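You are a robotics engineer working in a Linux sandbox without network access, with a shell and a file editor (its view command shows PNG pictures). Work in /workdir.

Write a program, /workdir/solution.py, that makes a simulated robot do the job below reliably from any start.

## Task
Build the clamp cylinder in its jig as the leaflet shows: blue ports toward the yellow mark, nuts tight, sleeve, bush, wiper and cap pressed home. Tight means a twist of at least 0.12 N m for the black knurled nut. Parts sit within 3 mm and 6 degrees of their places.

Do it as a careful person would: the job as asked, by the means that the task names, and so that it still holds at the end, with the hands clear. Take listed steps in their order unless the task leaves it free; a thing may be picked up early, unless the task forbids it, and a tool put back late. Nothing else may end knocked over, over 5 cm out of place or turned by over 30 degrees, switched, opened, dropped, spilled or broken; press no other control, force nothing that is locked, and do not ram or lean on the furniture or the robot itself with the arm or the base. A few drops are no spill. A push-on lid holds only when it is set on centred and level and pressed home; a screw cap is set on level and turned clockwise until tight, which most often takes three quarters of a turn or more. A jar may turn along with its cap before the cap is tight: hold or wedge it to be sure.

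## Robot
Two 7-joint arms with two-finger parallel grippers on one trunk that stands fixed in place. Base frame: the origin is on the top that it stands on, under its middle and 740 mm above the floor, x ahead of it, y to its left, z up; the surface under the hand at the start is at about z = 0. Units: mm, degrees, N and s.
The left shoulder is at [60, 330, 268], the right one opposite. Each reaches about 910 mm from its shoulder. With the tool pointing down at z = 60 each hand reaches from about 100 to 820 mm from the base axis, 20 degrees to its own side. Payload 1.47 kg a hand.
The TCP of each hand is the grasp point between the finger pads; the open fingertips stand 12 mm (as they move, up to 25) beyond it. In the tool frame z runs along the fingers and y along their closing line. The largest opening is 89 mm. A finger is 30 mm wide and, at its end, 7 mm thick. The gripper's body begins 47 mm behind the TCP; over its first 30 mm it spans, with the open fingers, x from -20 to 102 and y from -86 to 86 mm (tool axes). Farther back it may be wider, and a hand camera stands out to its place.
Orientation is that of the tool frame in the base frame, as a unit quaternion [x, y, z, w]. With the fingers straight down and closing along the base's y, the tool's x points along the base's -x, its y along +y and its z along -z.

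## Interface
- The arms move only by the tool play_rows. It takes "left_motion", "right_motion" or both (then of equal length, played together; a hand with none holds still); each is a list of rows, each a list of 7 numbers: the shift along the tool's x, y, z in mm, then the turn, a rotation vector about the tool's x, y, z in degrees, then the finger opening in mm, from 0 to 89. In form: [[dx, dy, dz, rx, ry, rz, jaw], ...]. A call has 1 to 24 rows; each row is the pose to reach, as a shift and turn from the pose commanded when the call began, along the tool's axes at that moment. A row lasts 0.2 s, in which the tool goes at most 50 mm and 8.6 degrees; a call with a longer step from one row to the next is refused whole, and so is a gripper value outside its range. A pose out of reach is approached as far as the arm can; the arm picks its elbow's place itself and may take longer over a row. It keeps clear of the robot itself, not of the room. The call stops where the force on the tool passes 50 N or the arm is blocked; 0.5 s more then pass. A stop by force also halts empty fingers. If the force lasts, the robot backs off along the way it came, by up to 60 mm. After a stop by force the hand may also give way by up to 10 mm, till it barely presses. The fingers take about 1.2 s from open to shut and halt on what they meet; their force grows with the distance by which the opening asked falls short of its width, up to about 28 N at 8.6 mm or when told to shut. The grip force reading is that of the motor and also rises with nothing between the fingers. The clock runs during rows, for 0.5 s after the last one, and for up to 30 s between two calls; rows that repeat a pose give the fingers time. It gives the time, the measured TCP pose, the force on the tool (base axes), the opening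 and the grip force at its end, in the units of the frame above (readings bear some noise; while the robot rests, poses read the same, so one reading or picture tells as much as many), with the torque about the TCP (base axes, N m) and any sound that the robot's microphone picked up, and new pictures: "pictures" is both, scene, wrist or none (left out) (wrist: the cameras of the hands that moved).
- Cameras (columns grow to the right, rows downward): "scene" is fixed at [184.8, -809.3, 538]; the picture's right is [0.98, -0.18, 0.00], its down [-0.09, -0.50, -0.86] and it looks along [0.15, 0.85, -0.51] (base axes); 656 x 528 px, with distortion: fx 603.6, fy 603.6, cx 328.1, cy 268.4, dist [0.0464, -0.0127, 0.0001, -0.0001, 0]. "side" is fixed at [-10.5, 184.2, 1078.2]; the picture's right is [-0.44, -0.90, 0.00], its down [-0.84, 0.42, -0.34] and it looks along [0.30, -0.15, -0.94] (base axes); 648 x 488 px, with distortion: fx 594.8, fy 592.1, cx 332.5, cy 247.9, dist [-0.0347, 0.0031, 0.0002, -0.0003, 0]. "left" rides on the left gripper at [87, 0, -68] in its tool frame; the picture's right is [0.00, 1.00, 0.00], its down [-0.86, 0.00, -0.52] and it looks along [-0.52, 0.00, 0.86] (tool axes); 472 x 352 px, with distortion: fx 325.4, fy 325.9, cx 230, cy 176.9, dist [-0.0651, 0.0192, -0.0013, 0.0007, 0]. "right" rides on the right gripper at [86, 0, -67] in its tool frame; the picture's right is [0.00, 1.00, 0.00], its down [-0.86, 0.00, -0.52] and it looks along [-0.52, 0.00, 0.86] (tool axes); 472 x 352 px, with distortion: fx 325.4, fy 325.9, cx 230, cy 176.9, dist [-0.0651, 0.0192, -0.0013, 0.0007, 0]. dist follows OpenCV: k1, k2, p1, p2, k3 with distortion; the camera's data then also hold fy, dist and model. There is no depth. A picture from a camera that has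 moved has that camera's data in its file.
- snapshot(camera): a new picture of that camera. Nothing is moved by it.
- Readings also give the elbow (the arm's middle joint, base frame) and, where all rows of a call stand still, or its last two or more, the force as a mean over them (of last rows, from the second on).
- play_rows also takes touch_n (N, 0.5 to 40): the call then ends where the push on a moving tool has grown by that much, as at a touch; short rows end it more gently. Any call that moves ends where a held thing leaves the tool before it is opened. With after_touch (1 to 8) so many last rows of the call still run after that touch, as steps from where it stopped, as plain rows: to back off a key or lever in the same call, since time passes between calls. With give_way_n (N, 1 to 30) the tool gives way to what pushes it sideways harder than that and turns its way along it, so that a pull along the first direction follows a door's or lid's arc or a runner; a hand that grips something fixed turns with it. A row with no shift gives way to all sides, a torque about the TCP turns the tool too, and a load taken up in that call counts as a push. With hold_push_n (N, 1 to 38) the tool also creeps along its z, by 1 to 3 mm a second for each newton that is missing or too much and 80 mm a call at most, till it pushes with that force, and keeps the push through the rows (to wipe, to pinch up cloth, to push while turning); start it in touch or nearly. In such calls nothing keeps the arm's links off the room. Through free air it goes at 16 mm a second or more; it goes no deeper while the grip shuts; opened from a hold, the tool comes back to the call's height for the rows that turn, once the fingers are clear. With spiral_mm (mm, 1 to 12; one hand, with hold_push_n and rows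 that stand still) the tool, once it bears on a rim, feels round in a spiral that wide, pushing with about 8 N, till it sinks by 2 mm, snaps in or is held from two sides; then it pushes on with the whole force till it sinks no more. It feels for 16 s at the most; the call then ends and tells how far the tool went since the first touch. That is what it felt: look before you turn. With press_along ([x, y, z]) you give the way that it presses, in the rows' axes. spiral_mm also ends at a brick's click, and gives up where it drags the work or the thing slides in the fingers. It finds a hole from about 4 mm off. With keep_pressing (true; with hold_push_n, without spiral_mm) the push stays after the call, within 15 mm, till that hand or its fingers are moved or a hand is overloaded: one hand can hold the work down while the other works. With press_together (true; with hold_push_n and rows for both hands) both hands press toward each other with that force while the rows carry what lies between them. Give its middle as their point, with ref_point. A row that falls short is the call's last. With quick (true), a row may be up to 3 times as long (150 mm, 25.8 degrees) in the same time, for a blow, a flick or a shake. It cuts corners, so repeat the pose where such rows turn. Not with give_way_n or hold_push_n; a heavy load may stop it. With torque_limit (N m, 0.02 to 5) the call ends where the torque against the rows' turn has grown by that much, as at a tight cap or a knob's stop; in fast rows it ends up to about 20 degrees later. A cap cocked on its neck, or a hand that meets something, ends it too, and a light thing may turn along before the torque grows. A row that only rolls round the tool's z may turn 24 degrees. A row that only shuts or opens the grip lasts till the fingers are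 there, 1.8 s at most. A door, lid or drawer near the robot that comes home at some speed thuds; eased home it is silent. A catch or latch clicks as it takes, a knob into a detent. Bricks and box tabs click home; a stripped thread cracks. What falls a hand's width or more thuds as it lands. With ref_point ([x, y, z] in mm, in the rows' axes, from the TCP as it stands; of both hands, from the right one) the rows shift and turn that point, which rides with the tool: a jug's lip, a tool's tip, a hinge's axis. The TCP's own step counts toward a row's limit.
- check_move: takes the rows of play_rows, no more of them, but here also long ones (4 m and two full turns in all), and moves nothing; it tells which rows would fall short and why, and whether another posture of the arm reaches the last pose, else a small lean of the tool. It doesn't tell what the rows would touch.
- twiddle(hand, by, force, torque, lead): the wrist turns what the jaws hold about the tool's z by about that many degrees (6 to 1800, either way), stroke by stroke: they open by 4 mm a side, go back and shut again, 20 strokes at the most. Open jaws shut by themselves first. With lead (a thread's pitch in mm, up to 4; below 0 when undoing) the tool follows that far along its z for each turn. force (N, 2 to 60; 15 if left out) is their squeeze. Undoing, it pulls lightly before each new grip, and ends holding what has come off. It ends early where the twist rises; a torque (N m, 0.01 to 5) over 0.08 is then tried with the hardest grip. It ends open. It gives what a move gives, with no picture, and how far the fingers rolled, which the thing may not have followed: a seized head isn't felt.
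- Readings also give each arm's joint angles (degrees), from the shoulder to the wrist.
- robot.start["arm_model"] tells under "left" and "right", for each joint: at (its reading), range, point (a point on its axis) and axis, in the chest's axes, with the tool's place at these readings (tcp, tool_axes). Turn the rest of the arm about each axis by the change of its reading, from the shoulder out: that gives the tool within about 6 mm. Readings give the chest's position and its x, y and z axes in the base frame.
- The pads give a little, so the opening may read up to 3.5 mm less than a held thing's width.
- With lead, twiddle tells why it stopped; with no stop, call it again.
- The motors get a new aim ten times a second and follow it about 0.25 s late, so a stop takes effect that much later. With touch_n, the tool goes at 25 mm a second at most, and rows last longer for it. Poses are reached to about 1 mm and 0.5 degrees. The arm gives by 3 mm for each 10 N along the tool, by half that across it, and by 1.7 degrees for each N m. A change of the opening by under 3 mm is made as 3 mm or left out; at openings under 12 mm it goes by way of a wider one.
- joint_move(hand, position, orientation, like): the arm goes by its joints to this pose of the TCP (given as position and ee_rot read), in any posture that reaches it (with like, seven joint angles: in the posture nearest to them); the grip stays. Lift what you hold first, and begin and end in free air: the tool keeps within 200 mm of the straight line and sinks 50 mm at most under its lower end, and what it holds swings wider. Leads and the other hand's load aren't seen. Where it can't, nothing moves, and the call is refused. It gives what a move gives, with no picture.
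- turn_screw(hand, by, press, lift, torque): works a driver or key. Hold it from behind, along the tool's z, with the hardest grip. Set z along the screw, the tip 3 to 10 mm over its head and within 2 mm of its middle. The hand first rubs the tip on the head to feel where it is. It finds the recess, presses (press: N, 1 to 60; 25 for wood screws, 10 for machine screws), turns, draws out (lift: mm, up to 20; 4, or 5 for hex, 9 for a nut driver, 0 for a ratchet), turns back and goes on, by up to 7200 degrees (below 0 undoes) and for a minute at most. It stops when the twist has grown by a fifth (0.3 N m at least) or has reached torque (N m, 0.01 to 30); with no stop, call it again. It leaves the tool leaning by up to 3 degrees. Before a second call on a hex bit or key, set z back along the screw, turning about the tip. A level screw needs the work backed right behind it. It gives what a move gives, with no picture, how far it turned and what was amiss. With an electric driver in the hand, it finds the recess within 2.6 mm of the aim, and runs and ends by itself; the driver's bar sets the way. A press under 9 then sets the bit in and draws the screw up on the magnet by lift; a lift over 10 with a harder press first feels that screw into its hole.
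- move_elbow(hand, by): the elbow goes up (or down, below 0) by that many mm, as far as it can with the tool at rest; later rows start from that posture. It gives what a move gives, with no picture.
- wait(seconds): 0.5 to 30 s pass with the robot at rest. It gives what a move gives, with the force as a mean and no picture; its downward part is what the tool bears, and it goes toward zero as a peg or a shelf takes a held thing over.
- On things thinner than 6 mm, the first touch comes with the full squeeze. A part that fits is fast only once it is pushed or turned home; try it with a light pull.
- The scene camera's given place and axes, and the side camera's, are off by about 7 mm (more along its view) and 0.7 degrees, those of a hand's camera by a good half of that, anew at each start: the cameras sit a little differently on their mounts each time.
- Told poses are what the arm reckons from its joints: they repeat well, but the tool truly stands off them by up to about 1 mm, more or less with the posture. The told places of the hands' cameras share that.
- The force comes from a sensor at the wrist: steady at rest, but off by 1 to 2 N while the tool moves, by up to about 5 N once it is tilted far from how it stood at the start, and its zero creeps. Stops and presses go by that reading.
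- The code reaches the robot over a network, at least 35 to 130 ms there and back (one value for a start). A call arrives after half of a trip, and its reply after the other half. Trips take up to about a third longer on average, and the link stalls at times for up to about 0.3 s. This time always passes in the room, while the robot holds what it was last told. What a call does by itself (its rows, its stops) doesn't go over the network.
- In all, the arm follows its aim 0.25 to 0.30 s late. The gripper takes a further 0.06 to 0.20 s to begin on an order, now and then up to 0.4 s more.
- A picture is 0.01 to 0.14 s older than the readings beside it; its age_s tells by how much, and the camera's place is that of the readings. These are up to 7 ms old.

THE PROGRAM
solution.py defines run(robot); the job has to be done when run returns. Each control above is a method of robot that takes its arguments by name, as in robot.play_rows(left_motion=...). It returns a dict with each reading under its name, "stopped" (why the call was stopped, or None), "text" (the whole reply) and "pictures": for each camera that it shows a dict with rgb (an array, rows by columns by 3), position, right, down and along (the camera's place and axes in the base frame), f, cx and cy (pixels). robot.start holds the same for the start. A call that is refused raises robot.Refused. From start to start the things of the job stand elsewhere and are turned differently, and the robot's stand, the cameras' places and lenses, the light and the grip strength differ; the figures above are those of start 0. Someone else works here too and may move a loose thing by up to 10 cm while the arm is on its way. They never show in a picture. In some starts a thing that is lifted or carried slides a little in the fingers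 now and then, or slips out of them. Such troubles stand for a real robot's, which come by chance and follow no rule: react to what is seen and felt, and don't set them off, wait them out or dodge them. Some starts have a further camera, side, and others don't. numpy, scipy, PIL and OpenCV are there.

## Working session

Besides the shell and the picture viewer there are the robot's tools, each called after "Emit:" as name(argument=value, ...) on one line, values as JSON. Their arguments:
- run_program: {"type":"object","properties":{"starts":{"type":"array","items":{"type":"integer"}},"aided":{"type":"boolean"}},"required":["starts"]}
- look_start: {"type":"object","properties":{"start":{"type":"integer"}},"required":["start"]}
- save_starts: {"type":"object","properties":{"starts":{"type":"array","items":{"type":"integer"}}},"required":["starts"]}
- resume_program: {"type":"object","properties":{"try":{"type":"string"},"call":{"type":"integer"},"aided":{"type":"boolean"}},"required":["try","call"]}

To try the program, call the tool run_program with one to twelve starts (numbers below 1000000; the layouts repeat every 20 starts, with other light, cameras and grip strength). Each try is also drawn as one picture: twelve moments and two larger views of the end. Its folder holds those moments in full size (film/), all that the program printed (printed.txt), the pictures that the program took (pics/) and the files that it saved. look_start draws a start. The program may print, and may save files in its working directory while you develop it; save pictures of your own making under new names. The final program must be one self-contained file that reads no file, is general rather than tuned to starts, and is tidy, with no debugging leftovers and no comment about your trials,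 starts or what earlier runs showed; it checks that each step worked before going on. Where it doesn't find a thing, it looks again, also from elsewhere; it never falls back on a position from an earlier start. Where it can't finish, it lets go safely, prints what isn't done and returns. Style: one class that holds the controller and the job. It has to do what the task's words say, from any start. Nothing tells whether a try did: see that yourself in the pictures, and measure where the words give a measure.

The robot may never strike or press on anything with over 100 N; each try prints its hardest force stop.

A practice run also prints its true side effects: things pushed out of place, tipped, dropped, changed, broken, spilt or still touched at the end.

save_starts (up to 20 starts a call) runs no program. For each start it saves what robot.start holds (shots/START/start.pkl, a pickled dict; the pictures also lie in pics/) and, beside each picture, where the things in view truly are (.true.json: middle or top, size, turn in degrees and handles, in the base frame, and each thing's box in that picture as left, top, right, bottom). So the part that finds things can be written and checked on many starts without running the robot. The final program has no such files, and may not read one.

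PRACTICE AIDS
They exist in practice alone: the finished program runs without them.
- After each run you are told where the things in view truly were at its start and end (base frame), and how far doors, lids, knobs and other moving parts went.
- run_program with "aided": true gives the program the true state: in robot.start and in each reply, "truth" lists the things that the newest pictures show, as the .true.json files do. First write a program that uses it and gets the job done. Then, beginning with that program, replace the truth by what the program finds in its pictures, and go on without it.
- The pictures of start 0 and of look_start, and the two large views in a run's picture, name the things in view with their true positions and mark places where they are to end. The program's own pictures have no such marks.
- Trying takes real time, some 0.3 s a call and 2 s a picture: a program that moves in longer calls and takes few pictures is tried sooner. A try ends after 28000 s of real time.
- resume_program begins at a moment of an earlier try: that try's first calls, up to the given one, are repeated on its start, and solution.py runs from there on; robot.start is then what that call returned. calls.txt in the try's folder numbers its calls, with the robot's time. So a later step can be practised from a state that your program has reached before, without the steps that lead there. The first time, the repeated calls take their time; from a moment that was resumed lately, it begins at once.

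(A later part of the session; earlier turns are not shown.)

```bash
cd /workdir && cp -r src data/src_064 && wc -l src/*.py solution.py && ls tmp | head -150
```

```text
    36 src/10_head.py
   106 src/20_geometry.py
   207 src/30_camera.py
    32 src/35_fit.py
    96 src/40_jig.py
   519 src/45_parts.py
   312 src/50_planning.py
   290 src/60_class.py
   726 src/70_job.py
  2324 solution.py
  4648 total
a.png
a.py
b.png
beside.py
cal.py
cal0.pkl
cal2.py
carry.py
crop.py
dv.py
e1.py
e2.py
e3.py
e4.py
e5.py
e6.py
e7.py
e8.py
e9.py
ed.py
ev.sh
exp.py
fcal.py
full.py
geo.py
jm.pkl
last.sh
lg.sh
lint.py
lying.py
m0.png
m1.png
m2.png
m3.png
m4.png
m5.png
m6.png
m7.png
m8.png
m9.png
mont.py
off.py
p1.py
p2.py
p3.py
p4.py
p5.py
recal.py
rect.py
rep.py
stress.py
t1.py
t10.py
t11.py
t12.py
t13.py
t14.py
t15.py
t16.py
t17.py
t18.py
t2.py
t20.py
t21.py
t22.py
t23.py
t24.py
t25.py
t26.py
t27.py
t28.py
t29.py
t3.py
t30.py
t31.py
t32.py
t4.py
t40.py
t41.py
t5.py
t50.py
t51.py
t51a.txt
t51b.txt
t52.py
t52a.txt
t52b.txt
t53.py
t54.py
t55.py
t56.py
t6.py
t60.py
t61.py
t62.pkl
t62.py
t63.py
t64.pkl
t64.py
t65.pkl
t65.py
t66.pkl
t66.py
t67.py
t68.py
t69.py
t7.py
t70.py
t71.py
t72.py
t73.py
t74.py
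t75.py
t76.py
t8.py
t9.py
tab.py
top0.png
top1.png
vis.py
vw.py
```

```bash
cd /workdir && cat src/70_job.py
```

```text
    # ------------------------------------------------------------ keeping track of the bench

    def arm_bases(self):
        return ([prism(self.arms[hand].point[0], 0, 0, 0, 68, 0, 60) for hand in HANDS]
                + [prism(self.arms[hand].point[0], 0, 0, 0, 60, 0, 200) for hand in HANDS]
                + [prism((20, 0), 0, 0, 0, 58, 0, 200)])

    def things(self, without=None):
        """The solids of everything that stands on the bench."""
        parts = [part for part in self.loose + self.built if part is not without]
        return self.furniture.floors + self.furniture.solids + [s for part in parts for s in solids_of(part)]

    def obstacles(self, without=None):
        return self.things(without) + self.arm_bases()

    def missing(self):
        """How many parts of each name have not been located."""
        known = [part.name for part in self.loose + self.built + [self.held] if part and part is not self.unseen]
        return {name: kind.count - known.count(name) for name, kind in PARTS.items()}

    def add_parts(self, views, window=None, earlier_views=(), least=0.0):
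        """Takes note of the missing parts that the views show; doubtful ones get a closer look."""
        wanted, has_fallen = self.missing(), window is not None
        # A part may have fallen onto a ring, so rings are left out only where they could be taken for it.
        known = [part for part in self.loose if not PARTS[part.name].is_ring
                 or any(map(wanted.get, (part.name, "nut", TAKEN_FOR.get(part.name))))]
        known = self.arm_bases() + [solid for part in known + self.built for solid in solids_of(part)]
        found = find_parts(views, wanted, self.furniture, known, window, earlier_views)
        found = [part for part in found if part.quality > least]
        for part in found:
            part.at_start, part.views = not has_fallen, best_views(views, part.position) * has_fallen
            settled = refit(best_views(views, part.position), part, self.furniture.floors)
            if settled.match > part.match - 0.15:
                part.position, part.axes = settled.position, settled.axes
        self.loose += found
        for part in found:
            if part.quality < 0.95 or has_fallen:
                view = self.look_closer(part)
                if view and not self.measure(part, view):
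                    self.loose.remove(part)
                    self.furniture.spots.append(prism(part.position, 0, 0, 0, 4, *[part.position[2]] * 2))

    def look_closer(self, part):
        """A close picture of a part, from another side than the last one."""
        seen_from = bearing(part.position - part.views[-1].origin) if part.views else 90 * len(part.failures)
        return (self.look_at(part.position, 240, leans=(0, 15, -15), yaws=seen_from + np.arange(60, 301, 15))
                or self.look_at(part.position, 280, leans=(15, 0, 31, -15, -30, 50)))

    def take_stock(self):
        self.views = self.survey()
        self.furniture = find_furniture(self.views, self.jig)
        plan = Plan(self.views, (100, -600), (700, 600), 5.0)
        self.bare = plan.points[ndimage.uniform_filter(plan.layer("wood", 0), 9) > 0.9]
        self.add_parts(self.views)
        self.search(self.jig.middle, lambda: not any(self.missing().values()))
        for part in self.loose:
            self.first_places.setdefault(part.name, []).extend(solids_of(part))

    def search(self, near, satisfied, earlier_views=()):
        """Looks for missing parts from more and more places, round a point first.

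        Only a clear sighting ends the search early; without one, the likeliest of all is taken.
        """
        spots = [self.on_jig(x, y) for x in (-250, -60, 130, 320) for y in range(-600, 601, 200)]
        spots = [at_height(near, 0)] * 2 + sorted(spots, key=lambda spot: apart(spot, near))
        views = []
        for k, spot in enumerate(spot for spot in spots if spot[0] > 0):
            if satisfied():
                return
            side = np.arange(0, 180, 15) + 180 * (k % 2)
            view = (self.look_at(spot, 330, leans=(15, 31, 0, -15), yaws=side)
                    or self.look_at(spot, 440, leans=(0, 15, 31, -15, 50)))
            if view:
                views.append(view)
                self.add_parts(views[-4:], (spot[:2] - 260, spot[:2] + 260), earlier_views, 0.9)
        if views and not satisfied():
            self.add_parts(views, BENCH, earlier_views)

    def look_for(self, part):
        """Looks for a part that has gone astray. What looked like it at the start, in another place, is not it."""
        earlier_views = copies(self.views)
        hide_solids(earlier_views, self.first_places.get(part.name, []), 6)
        self.search(part.position, lambda: not self.missing()[part.name], earlier_views)

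    def measure(self, part, view, may_be_hidden=False):
        """Refines a loose part's pose from a close view; tells whether it is there."""
        views, floors = copies([view]), self.furniture.floors
        corners = np.vstack([corners for corners, _ in outlines_of(part.name, lie_of(part.axes))])
        if may_be_hidden and not np.all(in_picture(view, project(view, part.position + corners @ part.axes.T))):
            return True
        hide_solids(views, self.furniture.spots[:6], 1.0)
        found = refit(views, part, floors)
        lie, doubt = lie_of(part.axes), 0.15
        least = 0.13 if part.name == "piston rod" and not lie else 0.3
        if (part.views or found.match < least + 0.1) and not may_be_hidden:
            way = "either" if "either" in PARTS[part.name].patterns else "upright" if lie else "fallen"
            yaw = bearing(part.axes[:, 0 if lie else 2])
            other = settle(part.views[-2:] + views, part.name, way, part.position, yaw, floors, True)
            if other and other.match > found.match + (-doubt if part.views else doubt):
                found = other
        if found.match < least or found.seen < 12:
            return may_be_hidden
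        if abs(found.axes[:, 2] @ part.axes[:, 2]) < 0.7:
            part.oriented, part.either_end = False, part.name in EITHER_END
        elif found.axes[:, 2] @ part.axes[:, 2] < 0 and -1 not in PARTS[part.name].outlines:
            found.axes = found.axes @ FLIP
        part.position, part.axes, part.views = found.position, found.axes, part.views and part.views + views
        return True

    def orient(self, part):
        """Turns a part's axes toward a cover's port, or the cap's open end; tells whether that was found."""
        kind = PARTS[part.name]
        if part.oriented or not (kind.period or part.name == "cap"):
            return True
        views = list(part.views or self.views * part.at_start)
        turns = ([turn_z(90 * quarter) for quarter in range(4)] if kind.period
                 else [np.eye(3), FLIP])
        for attempt in range(len(turns) + 2):
            verdicts = [shows_mark(views, part, part.axes @ turn) for turn in turns]
            if True in verdicts or (verdicts.count(None) == 1 and (attempt or len(turns) == 2)):
                part.axes = part.axes @ turns[verdicts.index(True in verdicts or None)]
                part.oriented = True
                break
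            unseen = [turn for turn, verdict in zip(turns, verdicts) if verdict is None] or turns
            middle, normal = marked_face(part, part.axes @ unseen[attempt % len(unseen)])
            view = self.look_at(middle, 230, leans=(0, -15, 15, -30), yaws=bearing(-normal) + np.arange(-45, 46, 15))
            if view and not self.measure(part, view):
                self.lose_sight_of(part)
                break
            views += [view] if view else []
        return part.oriented

    # ------------------------------------------------------------ planning

    def free_seats(self, step):
        """The step's part as it can come to sit; a cover's x runs through its port."""
        taken = [part.corner for part in self.built]
        corners = [at for at in map(tuple, TIE_RODS) if at not in taken] if step.name == "nut" else [(0, 0, 0)]
        return [Record(name=step.name, position=self.on_jig(*corner) + UP * (step.foot + PARTS[step.name].height / 2),
                       axes=turn_z(self.jig.yaw + 180), corner=corner) for corner in corners]

    def seen_by(self, hand, point):
        """A point of the jig as that hand finds it."""
        return point + self.jig_by[hand] - self.jig.middle

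    def ways_to_seat(self, held, step, without=None):
        """The ways to let go of the held part over its place in the cylinder."""
        releases = []
        for seat in self.free_seats(step):
            if PARTS[step.name].period:
                frames = [seat.axes @ held.axes.T]
            else:
                frames = [frame for end in ((1, -1) if held.either_end else (1,))
                          for frame in frames_for(held, end, self.jig.yaw + np.arange(0, 360, 15))]
            for release in list_releases(held, frames, seat.position, self.obstacles(without), step.drops,
                                         SNUG if held is self.held else TIGHT):
                release.seat = seat
                releases.append(release)
        return releases

    def spot_costs(self, name, lie, near, without=None):
        """How ill each bare point of the bench suits a part: it wants room round it, and both hands near."""
        kind, solids = PARTS[name], self.obstacles(without)[1:]
        room = np.minimum(distances(self.bare, solids).min(1), np.linalg.norm(self.bare - self.jig.middle, axis=1) - 90)
        room = room - max(kind.radius, 0 if lie else kind.height / 2)
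        shoulders = np.array([self.arms[hand].point[0] for hand in HANDS])
        spans = np.linalg.norm(self.bare[:, None] - shoulders, axis=2)
        costs = (np.maximum(75 - room, 0) / 20 + np.linalg.norm(self.bare - near, axis=1) / 400
                 + np.maximum(spans.max(1) - 620, 0) / 150 + np.maximum(300 - spans.min(1), 0) / 50)
        return np.where(room < 15, np.inf, costs)

    def ways_to_drag(self, part):
        """The ways to draw a part that lies on the bench itself to a better place nearby."""
        paths = self.bare - at_height(part.position, 0)
        costs = self.spot_costs(part.name, lie_of(part.axes), part.position, part)
        costs[(np.linalg.norm(paths, axis=1) > 170) | (np.linalg.norm(paths, axis=1) < 30)] = np.inf
        sectors, drags = np.degrees(np.arctan2(paths[:, 1], paths[:, 0])) // 10, []
        for sector in np.unique(sectors[np.isfinite(costs)]) if lowest_point(part) < 5 else ():
            best = np.where(sectors == sector, costs, np.inf).argmin()
            for drag in list_drags(part, paths[best], self.obstacles(part)):
                drag.cost += costs[best]
                drags.append(drag)
        return drags

    def ways_aside(self, held, lie, near, without=None):
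        """The ways to set the held part down with that lie on a free piece of the bench."""
        kind, costs = PARTS[held.name], self.spot_costs(held.name, lie, near, without)
        releases = []
        for _ in range(4):
            spot, cost = self.bare[costs.argmin()], costs.min()
            costs[np.linalg.norm(self.bare - spot, axis=1) < 70] = np.inf
            middle = spot + UP * (kind.height / 2 if lie else kind.radius)
            for release in list_releases(held, frames_for(held, lie, range(0, 360, 30)), middle,
                                         self.obstacles(without), (0, 2, 5, 8, 11),
                                         SNUG if held is self.held else TIGHT):
                release.cost += cost
                releases.append(release)
        return releases

    def in_reach(self, hand, stations, without=None):
        """The stations that the hand reaches, each with its posture and whole cost, the best first."""
        if not stations:
            return []
        costs, postures = reach_costs(self.arms[hand], stations, self.things(without))
        options = [Record(**{**vars(station), "hand": hand, "posture": posture, "cost": station.cost + cost})
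                   for station, cost, posture in zip(stations, costs, postures) if np.isfinite(station.cost + cost)]
        return sorted(options, key=lambda option: option.cost)

    def choose_grasp(self, part, onward, spare=False):
        """The best grasp of a part from which `onward(held)` has a way to go on; None if there is none."""
        distinct = {}
        for grasp in list_grasps(part, self.furniture.floors, self.obstacles(part), spare):
            distinct.setdefault((grasp.yaw, grasp.lean, grasp.aside), grasp)
        grasps = [grasp for hand in HANDS for grasp in self.in_reach(hand, list(distinct.values()), part)]
        for grasp in grasps:
            grasp.cost += self.doubt(grasp.hand, grasp.posture)
            grasp.cost += sum(0.7 * (hand == grasp.hand) + 3 * (abs(wrap(yaw - grasp.yaw)) < 20 and lean == grasp.lean)
                              for hand, yaw, lean in part.failures)
        best, least, onward_costs = None, np.inf, {}
        round_and_upright = abs(part.axes[2, 2]) > 0.99 and not PARTS[part.name].period
        for grasp in sorted(grasps, key=lambda grasp: grasp.cost):
            if best and grasp.cost > least - min(onward_costs.values()) + 1:
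                break
            key = (grasp.hand, grasp.lean, grasp.aside, 0 if round_and_upright else grasp.yaw)
            if key not in onward_costs:
                held = held_as(part, grasp.position, grasp.axes, grasp.closed)
                onward_costs[key] = min([release.cost + self.doubt(grasp.hand, release.posture)
                                         for release in self.in_reach(grasp.hand, onward(held), part)] + [np.inf])
            if grasp.cost + onward_costs[key] < least:
                best, least = grasp, grasp.cost + onward_costs[key]
        return best

    # ------------------------------------------------------------ picking and setting down

    def lose_sight_of(self, part):
        """Looks for a part that isn't where it was."""
        self.loose.remove(part)
        self.look_for(part)
        for other in self.loose:
            if other.name == part.name and apart(other.position, part.position) < 8:
                other.failures = part.failures

    def pick(self, part, grasp):
        """Takes a part, measuring it again on the way down; tells whether the hand holds it."""
        hand, point = grasp.hand, grip_point(part)
        near = max(40, max(solid[7] for solid in solids_of(part)) + 20 - point[2] + grasp.depth)
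        lengthwise = 0 if lie_of(part.axes) and not is_askew(part) else 2
        planned_yaw, planned_rise = grasp.yaw - bearing(part.axes[:, lengthwise]), math.asin(0.999 * part.axes[2, 2])
        part.failures.append((hand, grasp.yaw, grasp.lean))
        for height in (near + 55, near):
            position, axes = grasp_pose(part, grasp)
            if height > near and grasp.lean < -20:
< truncated lines 253-418 >
            raise Unfinished(f"the {step.name} was not found")
        for part in parts:
            if PARTS[part.name].period and lie_of(part.axes) < 1:
                continue
            grasp = self.orient(part) and self.choose_grasp(part, lambda held: self.ways_to_seat(held, step, part))
            if part not in self.loose:
                return False
            if grasp:
                return self.pick(part, grasp)
        if not any(map(self.move_aside, parts)) and not any(map(self.free_up, parts)):
            parts[0].failures.append(NO_GRASP)
            if self.is_still_there(parts[0]):
                self.drag(parts[0])
        return False

    # ------------------------------------------------------------ putting parts in

    def lower(self, hand, goal, slack):
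        """Lowers the held part, feeling round for the way where it is held up; gives how far above the goal it ends."""
        across = self.aim[hand][1][:, 1]
        ahead = np.cross(across, UP)
        centre, lowest, tries = np.array(goal), np.inf, 0
        target = centre
        while tries < len(FEELS):
            rest = self.force(hand)
            self.feel(hand, target)
            left = self.pose(hand)[0][2] - goal[2]
            if left < slack:
                break
            if left < lowest - 3:
                centre, lowest, tries = target, left, 0
            push = at_height(self.force(hand) - rest, 0)
            if np.linalg.norm(push) > 2 and tries < 4:
                target = target + 0.7 * unit(push)
            else:
                target = centre + FEELS[tries][0] * ahead + FEELS[tries][1] * across
            tries += 1
            self.shift(hand, UP * 3)
            self.move(hand, at_height(target, self.aim[hand][0][2]))
        return left

    def insert(self, step):
        """Puts the held part into its place and lets go; gives its seat, or None where it had to be put aside."""
        held, hand = self.held, self.held.hand
        rise = step.entry - step.foot
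        release = self.go_over(self.in_reach(hand, self.ways_to_seat(held, step)), lambda way: rise + 22 - way.drop)
        if release is None:
            return self.put_aside()
        if (release.axes @ held.axes)[2, 2] < 0:
            held.axes, held.lie = held.axes @ FLIP, -held.lie
        self.follow_slide()
        seat = release.seat
        axes = squared(release.axes, held, seat)
        home = self.seen_by(hand, seat.position) - axes @ held.position
        self.move(hand, home + UP * (rise + 5), axes, step=10)
        self.move(hand)
        rest = self.force(hand)
        left = self.lower(hand, home + UP * (release.drop - 2 * (release.drop == 0)), step.slack)
        # Only one end of a nut catches on the thread; the other slides down without bearing on it.
        wrong_end = step.name == "nut" and held.either_end and left < 2.3 and self.force(hand)[2] - rest[2] < 1.6
        if left >= step.slack or wrong_end:
            self.feel(hand, at_height(self.aim[hand][0], home[2] + rise + 5), 15.0, 6.0)
            if wrong_end:
                held.axes, held.lie, held.either_end = held.axes @ FLIP, -held.lie, False
            return self.put_aside()
        self.let_go(release.opening)
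        self.shift(hand, UP * 12, step=6)
        return seat

    def sight(self, step, seat):
        """The pose of a part in the cylinder; None where it shows there from no side."""
        sides = list(self.jig.yaw + np.arange(0, 360, 90))
        leans = (-15, 0, -25) if seat.name == "gasket" else (-35, -25, -15, 0)  # from low down the boss hides a gasket
        for attempt in range(3):
            view = None
            if PARTS[seat.name].period and attempt == 0:
                view = self.look_at(seat.position, 230, leans=leans, yaws=self.jig.yaw + np.arange(-45, 46, 15))
            view = view or self.look_at(seat.position, 230, leans=leans, yaws=sides)
            if view is None:
                break
            found = find_seated(view, step, self.seen_by(view.camera, seat.position), seat.axes)
            if found:
                return found
            sides.remove(min(sides, key=lambda yaw: abs(wrap(yaw - bearing(seat.position - view.origin)))))
        return None

    def nudge(self, ring, seat, attempt):
        """Frees a ring that hangs askew on a boss by pushing its low side in with the slanted fingertips.

        On the rod's taller hub that side is also lifted, so that the other slips off, and then pressed down.
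        """
        low, kind, is_gasket = bearing(ring.axes[:, 2]), PARTS[seat.name], seat.name == "gasket"
        level, poses = max(2.5 - attempt, 0) if is_gasket else -1.5, []
        for azimuth in self.jig.yaw + np.arange(0, 360, 90):
            corner = seat.position + (kind.radius + 6) * heading(azimuth) + UP * level
            poses += [(corner - axes @ [edge, 0, finger_reach(0)], axes, 0, (wrap(azimuth - low) / 25) ** 2)
                      for axes, edge in ((tool_axes(azimuth + 180, -30), -15), (tool_axes(azimuth, 30), 15))]
        station = self.station(poses)
        hand, inward = station.hand, -unit(at_height(station.position - seat.position, 0))
        self.feel(hand, station.position, 3.0)
        self.feel(hand, self.aim[hand][0] + 8.5 * inward, 2.0, 1.5)
        if not is_gasket:
            self.feel(hand, self.aim[hand][0] + 0.5 * inward + 6.5 * UP, 6.0, 1.5)
        self.shift(hand, -5 * inward, step=2.5)
        self.shift(hand, UP * 14, step=7)
        if not is_gasket:
            self.feel(hand, station.position + 10.5 * inward + 20 * UP, 3.0)
            self.feel(hand, station.position + 10.5 * inward + 7 * UP, 3.0, 2.0)
        self.shift(hand, UP * 15, step=8)

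    def sits(self, step, seat):
        """Looks at a part that has gone into the cylinder and levels it; tells whether it is in its place."""
        self.built.append(seat)
        for attempt in range(5):
            found = self.sight(step, seat)
            if found is None:
                self.unseen = seat
                self.look_for(seat)
                is_elsewhere, self.unseen = not self.missing()[seat.name], None
                if is_elsewhere:
                    self.built.remove(seat)
                else:
                    self.doubts.append(f"the {seat.name} was not seen in its place")
                return not is_elsewhere
            if found.amiss:
                self.built.remove(seat)
                self.loose.append(loose_part(seat.name, found.position, found.axes))
                if step.name == "nut" and found.position[2] < NUT_CAUGHT:
                    self.loose[-1].axes, self.loose[-1].either_end = found.axes @ FLIP, False
                return False
            if found.tilt < 5 or step.pressed:
                return True
            self.nudge(found, seat, attempt)
        self.doubts.append(f"the {seat.name} did not lie flat")
        return True

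    def seat_below(self, step, part):
        """The free seat over which a part has left the fingers, if there is one."""
        seats = [seat for seat in self.free_seats(step) if apart(seat.position, part.position) < 12]
        return seats[0] if seats and part.name == step.name else None

    # ------------------------------------------------------------ pressing and screwing

    def station(self, poses):
        """Brings whichever hand suits best over one of the (position, axes, opening, cost) poses; gives that one."""
        options = []
        for hand in HANDS:
            stations = [Record(position=self.seen_by(hand, position), axes=axes, opening=opening,
                               cost=cost + 0.5 * (hand in self.parked)) for position, axes, opening, cost in poses]
            for station in stations:
                gap = clearance(GRIPPER_BODY, station.position[None], station.axes[None], self.obstacles())
                station.cost += crowding(gap)[0]
            options += self.in_reach(hand, stations)
        option = self.go_over(options, lambda option: max(30, 195 - option.position[2]))
        if option is None:
            raise Unfinished("the cylinder could not be reached")
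        self.grip(option.hand, option.opening)
        return option

    def push_down(self, hand, force):
        """Presses straight down for a moment, giving way to the sides."""
        axes = self.aim[hand][1]
        self.call("play_rows", **{f"{hand}_motion": [[0, 0, 0, 0, 0, 0, self.jaw[hand]]] * 8}, hold_push_n=force,
                  press_along=(axes.T @ -UP).tolist(), give_way_n=1)

    def press_home(self, step, may_be_home):
        """Presses a part down with the fingertips; tells whether it has snapped in, now or as it was set on."""
        top, snaps = self.on_jig(0, 0, step.foot + PARTS[step.name].height + 1.2), self.snaps
        if step.name == "sleeve":
            frames = [tool_axes(self.jig.yaw + turn, -35) for turn in range(45, 360, 90)]
            poses = [(top - axes @ [14, 0, finger_reach(13.5) - 1], axes, 13.5, 0) for axes in frames]
        else:
            opening = 0 if step.name == "cap" else 14
            poses = [(top + UP * finger_reach(opening), tool_axes(self.jig.yaw + turn), opening, 0)
                     for turn in range(0, 360, 90)]
        for _ in range(3):
            station = self.station(poses)
            hand = station.hand
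            self.feel(hand, station.position + UP * 6, 3.0)
            self.feel(hand, station.position - UP * 4, 3.0, 1.5)
            for force in (10, 18, 26) if may_be_home else (10, 18, 26, 34):
                if self.snaps == snaps:
                    self.push_down(hand, force)
            self.aim[hand] = self.pose(hand)
            self.shift(hand, UP * 14, step=5)
            self.aim[hand] = self.pose(hand)
            self.grip(hand, station.opening + 10)
            self.feel(hand, self.aim[hand][0] + UP * 20, 6.0, 5.0)
            if self.snaps > snaps or may_be_home:
                return True
        return False

    def over_nut(self, nut, height):
        """Brings open fingers down round a nut whose middle is at that height; gives the hand."""
        tangent = bearing(nut.position - self.jig.middle)
        position = at_height(nut.position, height + 21)
        station = self.station([(position, tool_axes(tangent + turn), 22, 0) for turn in (0, 180)])
        if not self.feel(station.hand, station.position):
            raise Unfinished("the fingers did not get round a nut")
        return station.hand

    def roll(self, hand, angle, **options):
        """Rolls the tool clockwise, following the thread."""
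        position, axes = self.aim[hand]
        shares = np.arange(1, math.ceil(abs(angle) / 23.9) + 1) / math.ceil(abs(angle) / 23.9)
        return self.play(hand, [(position, axes @ turn_z(angle * share)) for share in shares], **options)

    def run_down(self, nut):
        """Spins a nut down until it nearly bears on the cover."""
        hand = self.over_nut(nut, NUT_CAUGHT)
        self.roll(hand, -60)
        stroke = ([[0, 0, 0, 0, 0, 0, 13]] + [[0, 0, k / 15, 0, 0, 24 * k, 13] for k in (1, 2, 3, 4, 5, 5)]
                  + [[0, 0, 1 / 3, 0, 0, 24 * k, 21] for k in (5, 4, 3, 2, 1, 0)])
        for _ in range(17):
            if self.call("play_rows", **{f"{hand}_motion": stroke}, torque_limit=0.08)["stopped"]:
                break
        self.aim[hand] = self.pose(hand)
        self.grip(hand, 22)
        self.shift(hand, UP * 25, step=10)

    def tighten(self, nut):
        """Turns a nut until the twist is well over what is asked; gives how far it still went."""
        hand, rolled = self.over_nut(nut, nut.position[2] + 0.5), 0
        for _ in range(5):
            reply = self.call("twiddle", hand=hand, by=540, force=15, torque=0.2, lead=1)
            rolled += reply.get("fingers rolled", 0)
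            if "torque asked for" in str(reply["stopped"]):
                break
        else:
            raise Unfinished("a nut did not get tight")
        self.aim[hand] = self.pose(hand)
        self.grip(hand, 22)
        self.shift(hand, UP * 25, step=10)
        return rolled

    def tighten_all(self):
        """Tightens the nuts crosswise, and goes round again as long as one of them gives."""
        nuts = [part for corner in TIE_RODS for part in self.built if part.corner == tuple(corner)]
        for _ in range(3):
            if max([self.tighten(nut) for nut in nuts]) < 40:
                return

    # ------------------------------------------------------------ the job

    def install(self, step):
        for _ in range(14):
            snaps = self.snaps
            try:
                seat = self.fetch(step) and self.insert(step)
            except Lost:
                part = self.lost_part()
                seat = self.seat_below(step, part) or self.look_for(part)
            if not (seat and self.sits(step, seat)):
                continue
            if not step.pressed or self.press_home(step, self.snaps > snaps):
                break
            if step.name != "wiper":
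                raise Unfinished(f"the {step.name} did not snap home")
            # The wiper's faces look alike, but it snaps in only one way up.
            self.built.remove(seat)
            self.loose.append(loose_part(seat.name, seat.position, seat.axes @ FLIP))
        else:
            raise Unfinished(f"the {step.name} could not be put in")
        if step.name == "nut":
            self.run_down(self.built[-1])
            if [part.name for part in self.built].count("nut") == 4:
                self.tighten_all()

    def build(self):
        self.take_stock()
        self.clear_jig()
        for step in STEPS:
            self.install(step)
            self.done += 1

    def let_go_safely(self):
        """Sets down what a hand still holds, if need be where it came from."""
        try:
            self.put_aside()
        except Unfinished:
            held, hand = self.held, self.held.hand
            axes = self.aim[hand][1]
            self.rise(hand)
            self.move(hand, at_height(held.came_from - axes @ held.position, self.aim[hand][0][2]))
            self.feel(hand, at_height(self.aim[hand][0], 0))
            self.let_go(held.width + 10)

    def run(self):
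        """Does the job, leaves the hands clear of it, and tells what is not done."""
        try:
            self.build()
        except (Unfinished, self.robot.Refused) as reason:
            print(f"Stopped: {reason}. Not done: {', '.join(step.name for step in STEPS[self.done:])}.")
        try:
            if self.held:
                self.let_go_safely()
        except Lost:
            print(f"The {self.lost_part().name} slipped out of the fingers.")
        for hand in HANDS:
            self.park(hand)
        for doubt in self.doubts:
            print(f"In doubt: {doubt}.")
        if self.done == len(STEPS):
            print("The cylinder is built.")


def run(robot):
    CylinderBuilder(robot).run()
```

```bash
cd /workdir && sed -n 240,420p src/70_job.py
```

```text
            if other.name == part.name and apart(other.position, part.position) < 8:
                other.failures = part.failures

    def pick(self, part, grasp):
        """Takes a part, measuring it again on the way down; tells whether the hand holds it."""
        hand, point = grasp.hand, grip_point(part)
        near = max(40, max(solid[7] for solid in solids_of(part)) + 20 - point[2] + grasp.depth)
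        lengthwise = 0 if lie_of(part.axes) and not is_askew(part) else 2
        planned_yaw, planned_rise = grasp.yaw - bearing(part.axes[:, lengthwise]), math.asin(0.999 * part.axes[2, 2])
        part.failures.append((hand, grasp.yaw, grasp.lean))
        for height in (near + 55, near):
            position, axes = grasp_pose(part, grasp)
            if height > near and grasp.lean < -20:
                view = self.look_at(point, 220, [hand], (0, -15, 15))
            elif height > near or grasp.lean < -20:
                if not self.come_down(hand, position + UP * height, axes, grasp.posture):
                    return False
                view = self.look(hand)
            else:
                self.jaw[hand] = grasp.opening
                self.move(hand, position + UP * height, axes, step=20)
                view = self.look(hand)
            if view and not self.measure(part, view, grasp.lean < -20 and height == near):
                self.lose_sight_of(part)
                return False
            yaw, grasp.yaw = grasp.yaw, planned_yaw + bearing(part.axes[:, lengthwise])
            if (np.linalg.norm(grip_point(part) - point) > 6 or abs(wrap(grasp.yaw - yaw)) > 20
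                    or abs(math.asin(0.999 * part.axes[2, 2]) - planned_rise) > 0.15):
                part.failures.pop()
                return False
        position, axes = grasp_pose(part, grasp)
        self.grip(hand, grasp.opening)
        self.move(hand, position + UP * 25, axes, step=10)
        swing = finger_reach(grasp.closed) - finger_reach(grasp.opening)
        self.feel(hand, position - UP * grasp.flat * (swing + 4), 3.0 if grasp.flat else 5.0)
        if self.pose(hand)[0][2] - position[2] > (0 if grasp.flat else 2.5):
            return False
        if grasp.flat:
            self.move(hand, self.pose(hand)[0] + UP * (0.3 + swing / 2))
        _, width, _, squeeze = grip_for(part)
        self.grip(hand, squeeze)
        self.move(hand)
        if not (squeeze + 0.5 if part.name == "gasket" else width - 6) < self.opening(hand) < grasp.width + 2.5:
            self.grip(hand, grasp.opening + 6)
            return False
        self.held = held_as(part, *self.pose(hand), self.opening(hand))
        self.held.position[1] = 0
        vars(self.held).update(hand=hand, oriented=part.oriented, came_from=part.position, lie=lie_of(part.axes))
        self.loose.remove(part)
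        self.held.first_seen = self.see_held()
        self.shift(hand, UP * 15, step=8)
        return True

    def see_held(self):
        """The pose in which the hand's camera sees a cover that hangs along the fingers; None for any other part."""
        held = self.held
        if not PARTS[held.name].period or held.axes[2, 2] > -0.8:
            return None
        guess = getattr(held, "first_seen", None) or held
        found = fit([in_tool_frame(self.look(held.hand))], outlines_of(held.name, 1), guess.position, guess.axes,
                    (2, 0.5, 3, 1, 3, 3), (14, 7, 3, 2))
        return found if found.match > 0.45 else None

    def follow_slide(self):
        """Takes account of how far the held part has slid in the fingers since it was gripped."""
        held, before = self.held, self.held.first_seen
        now = before and self.see_held()
        if now:
            turn = Rotation.from_matrix(now.axes @ before.axes.T)
            if np.linalg.norm(now.position - before.position) > 3 or turn.magnitude() > 0.045:
                held.position, held.axes = held.position + now.position - before.position, turn.as_matrix() @ held.axes
                held.first_seen = now

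    def lost_part(self):
        """Gives the part that has left the fingers, at the place where it did."""
        held, self.held = self.held, None
        position, axes = self.pose(held.hand)
        return loose_part(held.name, position + axes @ held.position, axes @ held.axes)

    def let_go(self, opening):
        """Opens the hand; gives the part at the place where it was let go."""
        held, part = self.held, self.lost_part()
        part.either_end, part.oriented = held.either_end, held.oriented
        self.grip(held.hand, opening)
        self.move(held.hand)
        return part

    def put_aside(self):
        """Sets the held part down on the bench."""
        held, hand = self.held, self.held.hand
        for lie in next_lies(held.name, held.lie):
            release = self.go_over(self.in_reach(hand, self.ways_aside(held, lie, held.came_from)), lambda _: 20)
            if release:
                break
        else:
            raise Unfinished(f"no free place was found for the {held.name}")
        self.feel(hand, release.position - UP * 1.5, 3.0)
        part = self.let_go(release.opening)
        part.position, part.axes = laid_down(part, self.furniture.floors)
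        self.loose.append(part)
        self.shift(hand, UP * 20, step=10)

    def grasp_to_move(self, part):
        grasps = (self.choose_grasp(part, lambda held: self.ways_aside(held, lie, part.position, part), spare=True)
                  for lie in next_lies(part.name, lie_of(part.axes)))
        return next(filter(None, grasps), None)

    def move_aside(self, part):
        """Moves a loose part to a free place; tells whether there was a way to try it."""
        grasp = self.grasp_to_move(part)
        try:
            if grasp and self.pick(part, grasp):
                self.put_aside()
        except Lost:
            self.look_for(self.lost_part())
        return grasp is not None

    def free_up(self, part):
        """Moves a neighbour that keeps the hand off a part; tells whether there was one."""
        for other in sorted(self.loose, key=lambda other: apart(other.position, part.position)):
            if other is not part and apart(other.position, part.position) < 150:
                self.loose.remove(other)
                helps = self.grasp_to_move(part)
                self.loose.append(other)
                if helps and self.move_aside(other):
                    return True
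        return False

    def is_still_there(self, part):
        """Takes another look at a loose part, and looks for it if it has gone."""
        view = self.look_closer(part)
        if view and not self.measure(part, view):
            self.lose_sight_of(part)
        return part in self.loose

    def drag(self, part):
        """Draws a part that no grasp fits out into the open."""
        drags = self.ways_to_drag(part)
        drag = self.go_over([drag for hand in HANDS for drag in self.in_reach(hand, drags, part)], lambda _: 130)
        if drag is None:
            return
        self.grip(drag.hand, 0)
        self.move(drag.hand, drag.position + UP * 45, step=20)
        self.feel(drag.hand, drag.position - UP, 3.0)
        self.shift(drag.hand, drag.path - UP * 0.5, step=5, touch_n=12)
        self.shift(drag.hand, UP * 40, step=10)
        part.position = part.position + drag.path / 2
        self.lose_sight_of(part)

    def shielded(self, part):
        """Whether the cylinder would cover a loose part, or leave no easy way to take it."""
        if distances(self.jig.middle, solids_of(part)).min() < 62:
            return True
        if part.name == "end cover" or apart(part.position, self.jig.middle) > 200:
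            return False
        fixed = self.furniture.floors + self.furniture.solids + self.arm_bases()
        built = prism(self.jig.middle, self.jig.yaw, 29, 29, 2, 0, 159)
        grasps = list_grasps(part, self.furniture.floors, fixed + [built])
        return not any(option.cost < 3 for hand in HANDS for option in self.in_reach(hand, grasps[:150], part))

    def clear_jig(self):
        """Takes away the parts that lie on the jig or so near that the cylinder would shield them."""
        judged = {}
        for _ in range(24):
            judged.update({part: self.shielded(part) for part in self.loose if part not in judged})
            in_the_way = sorted((part for part in self.loose if judged[part] and len(part.failures) < 4),
                                key=lambda part: (len(part.failures), -part.position[2]))
            if not any(map(self.move_aside, in_the_way)) and not any(map(self.free_up, in_the_way)):
                break
        if any(distances(self.jig.middle, solids_of(part)).min() < 43 for part in self.loose):
            raise Unfinished("the jig could not be cleared")

    def fetch(self, step):
        """Gets the step's part into a hand so that it can be put in; tells whether that is done."""
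        if not any(part.name == step.name for part in self.loose):
            self.search(self.jig.middle, lambda: any(part.name == step.name for part in self.loose))
        parts = sorted((part for part in self.loose if part.name == step.name),
                       key=lambda part: (len(part.failures), part.either_end, apart(part.position, self.jig.middle)))
        if not parts:
            raise Unfinished(f"the {step.name} was not found")
        for part in parts:
```

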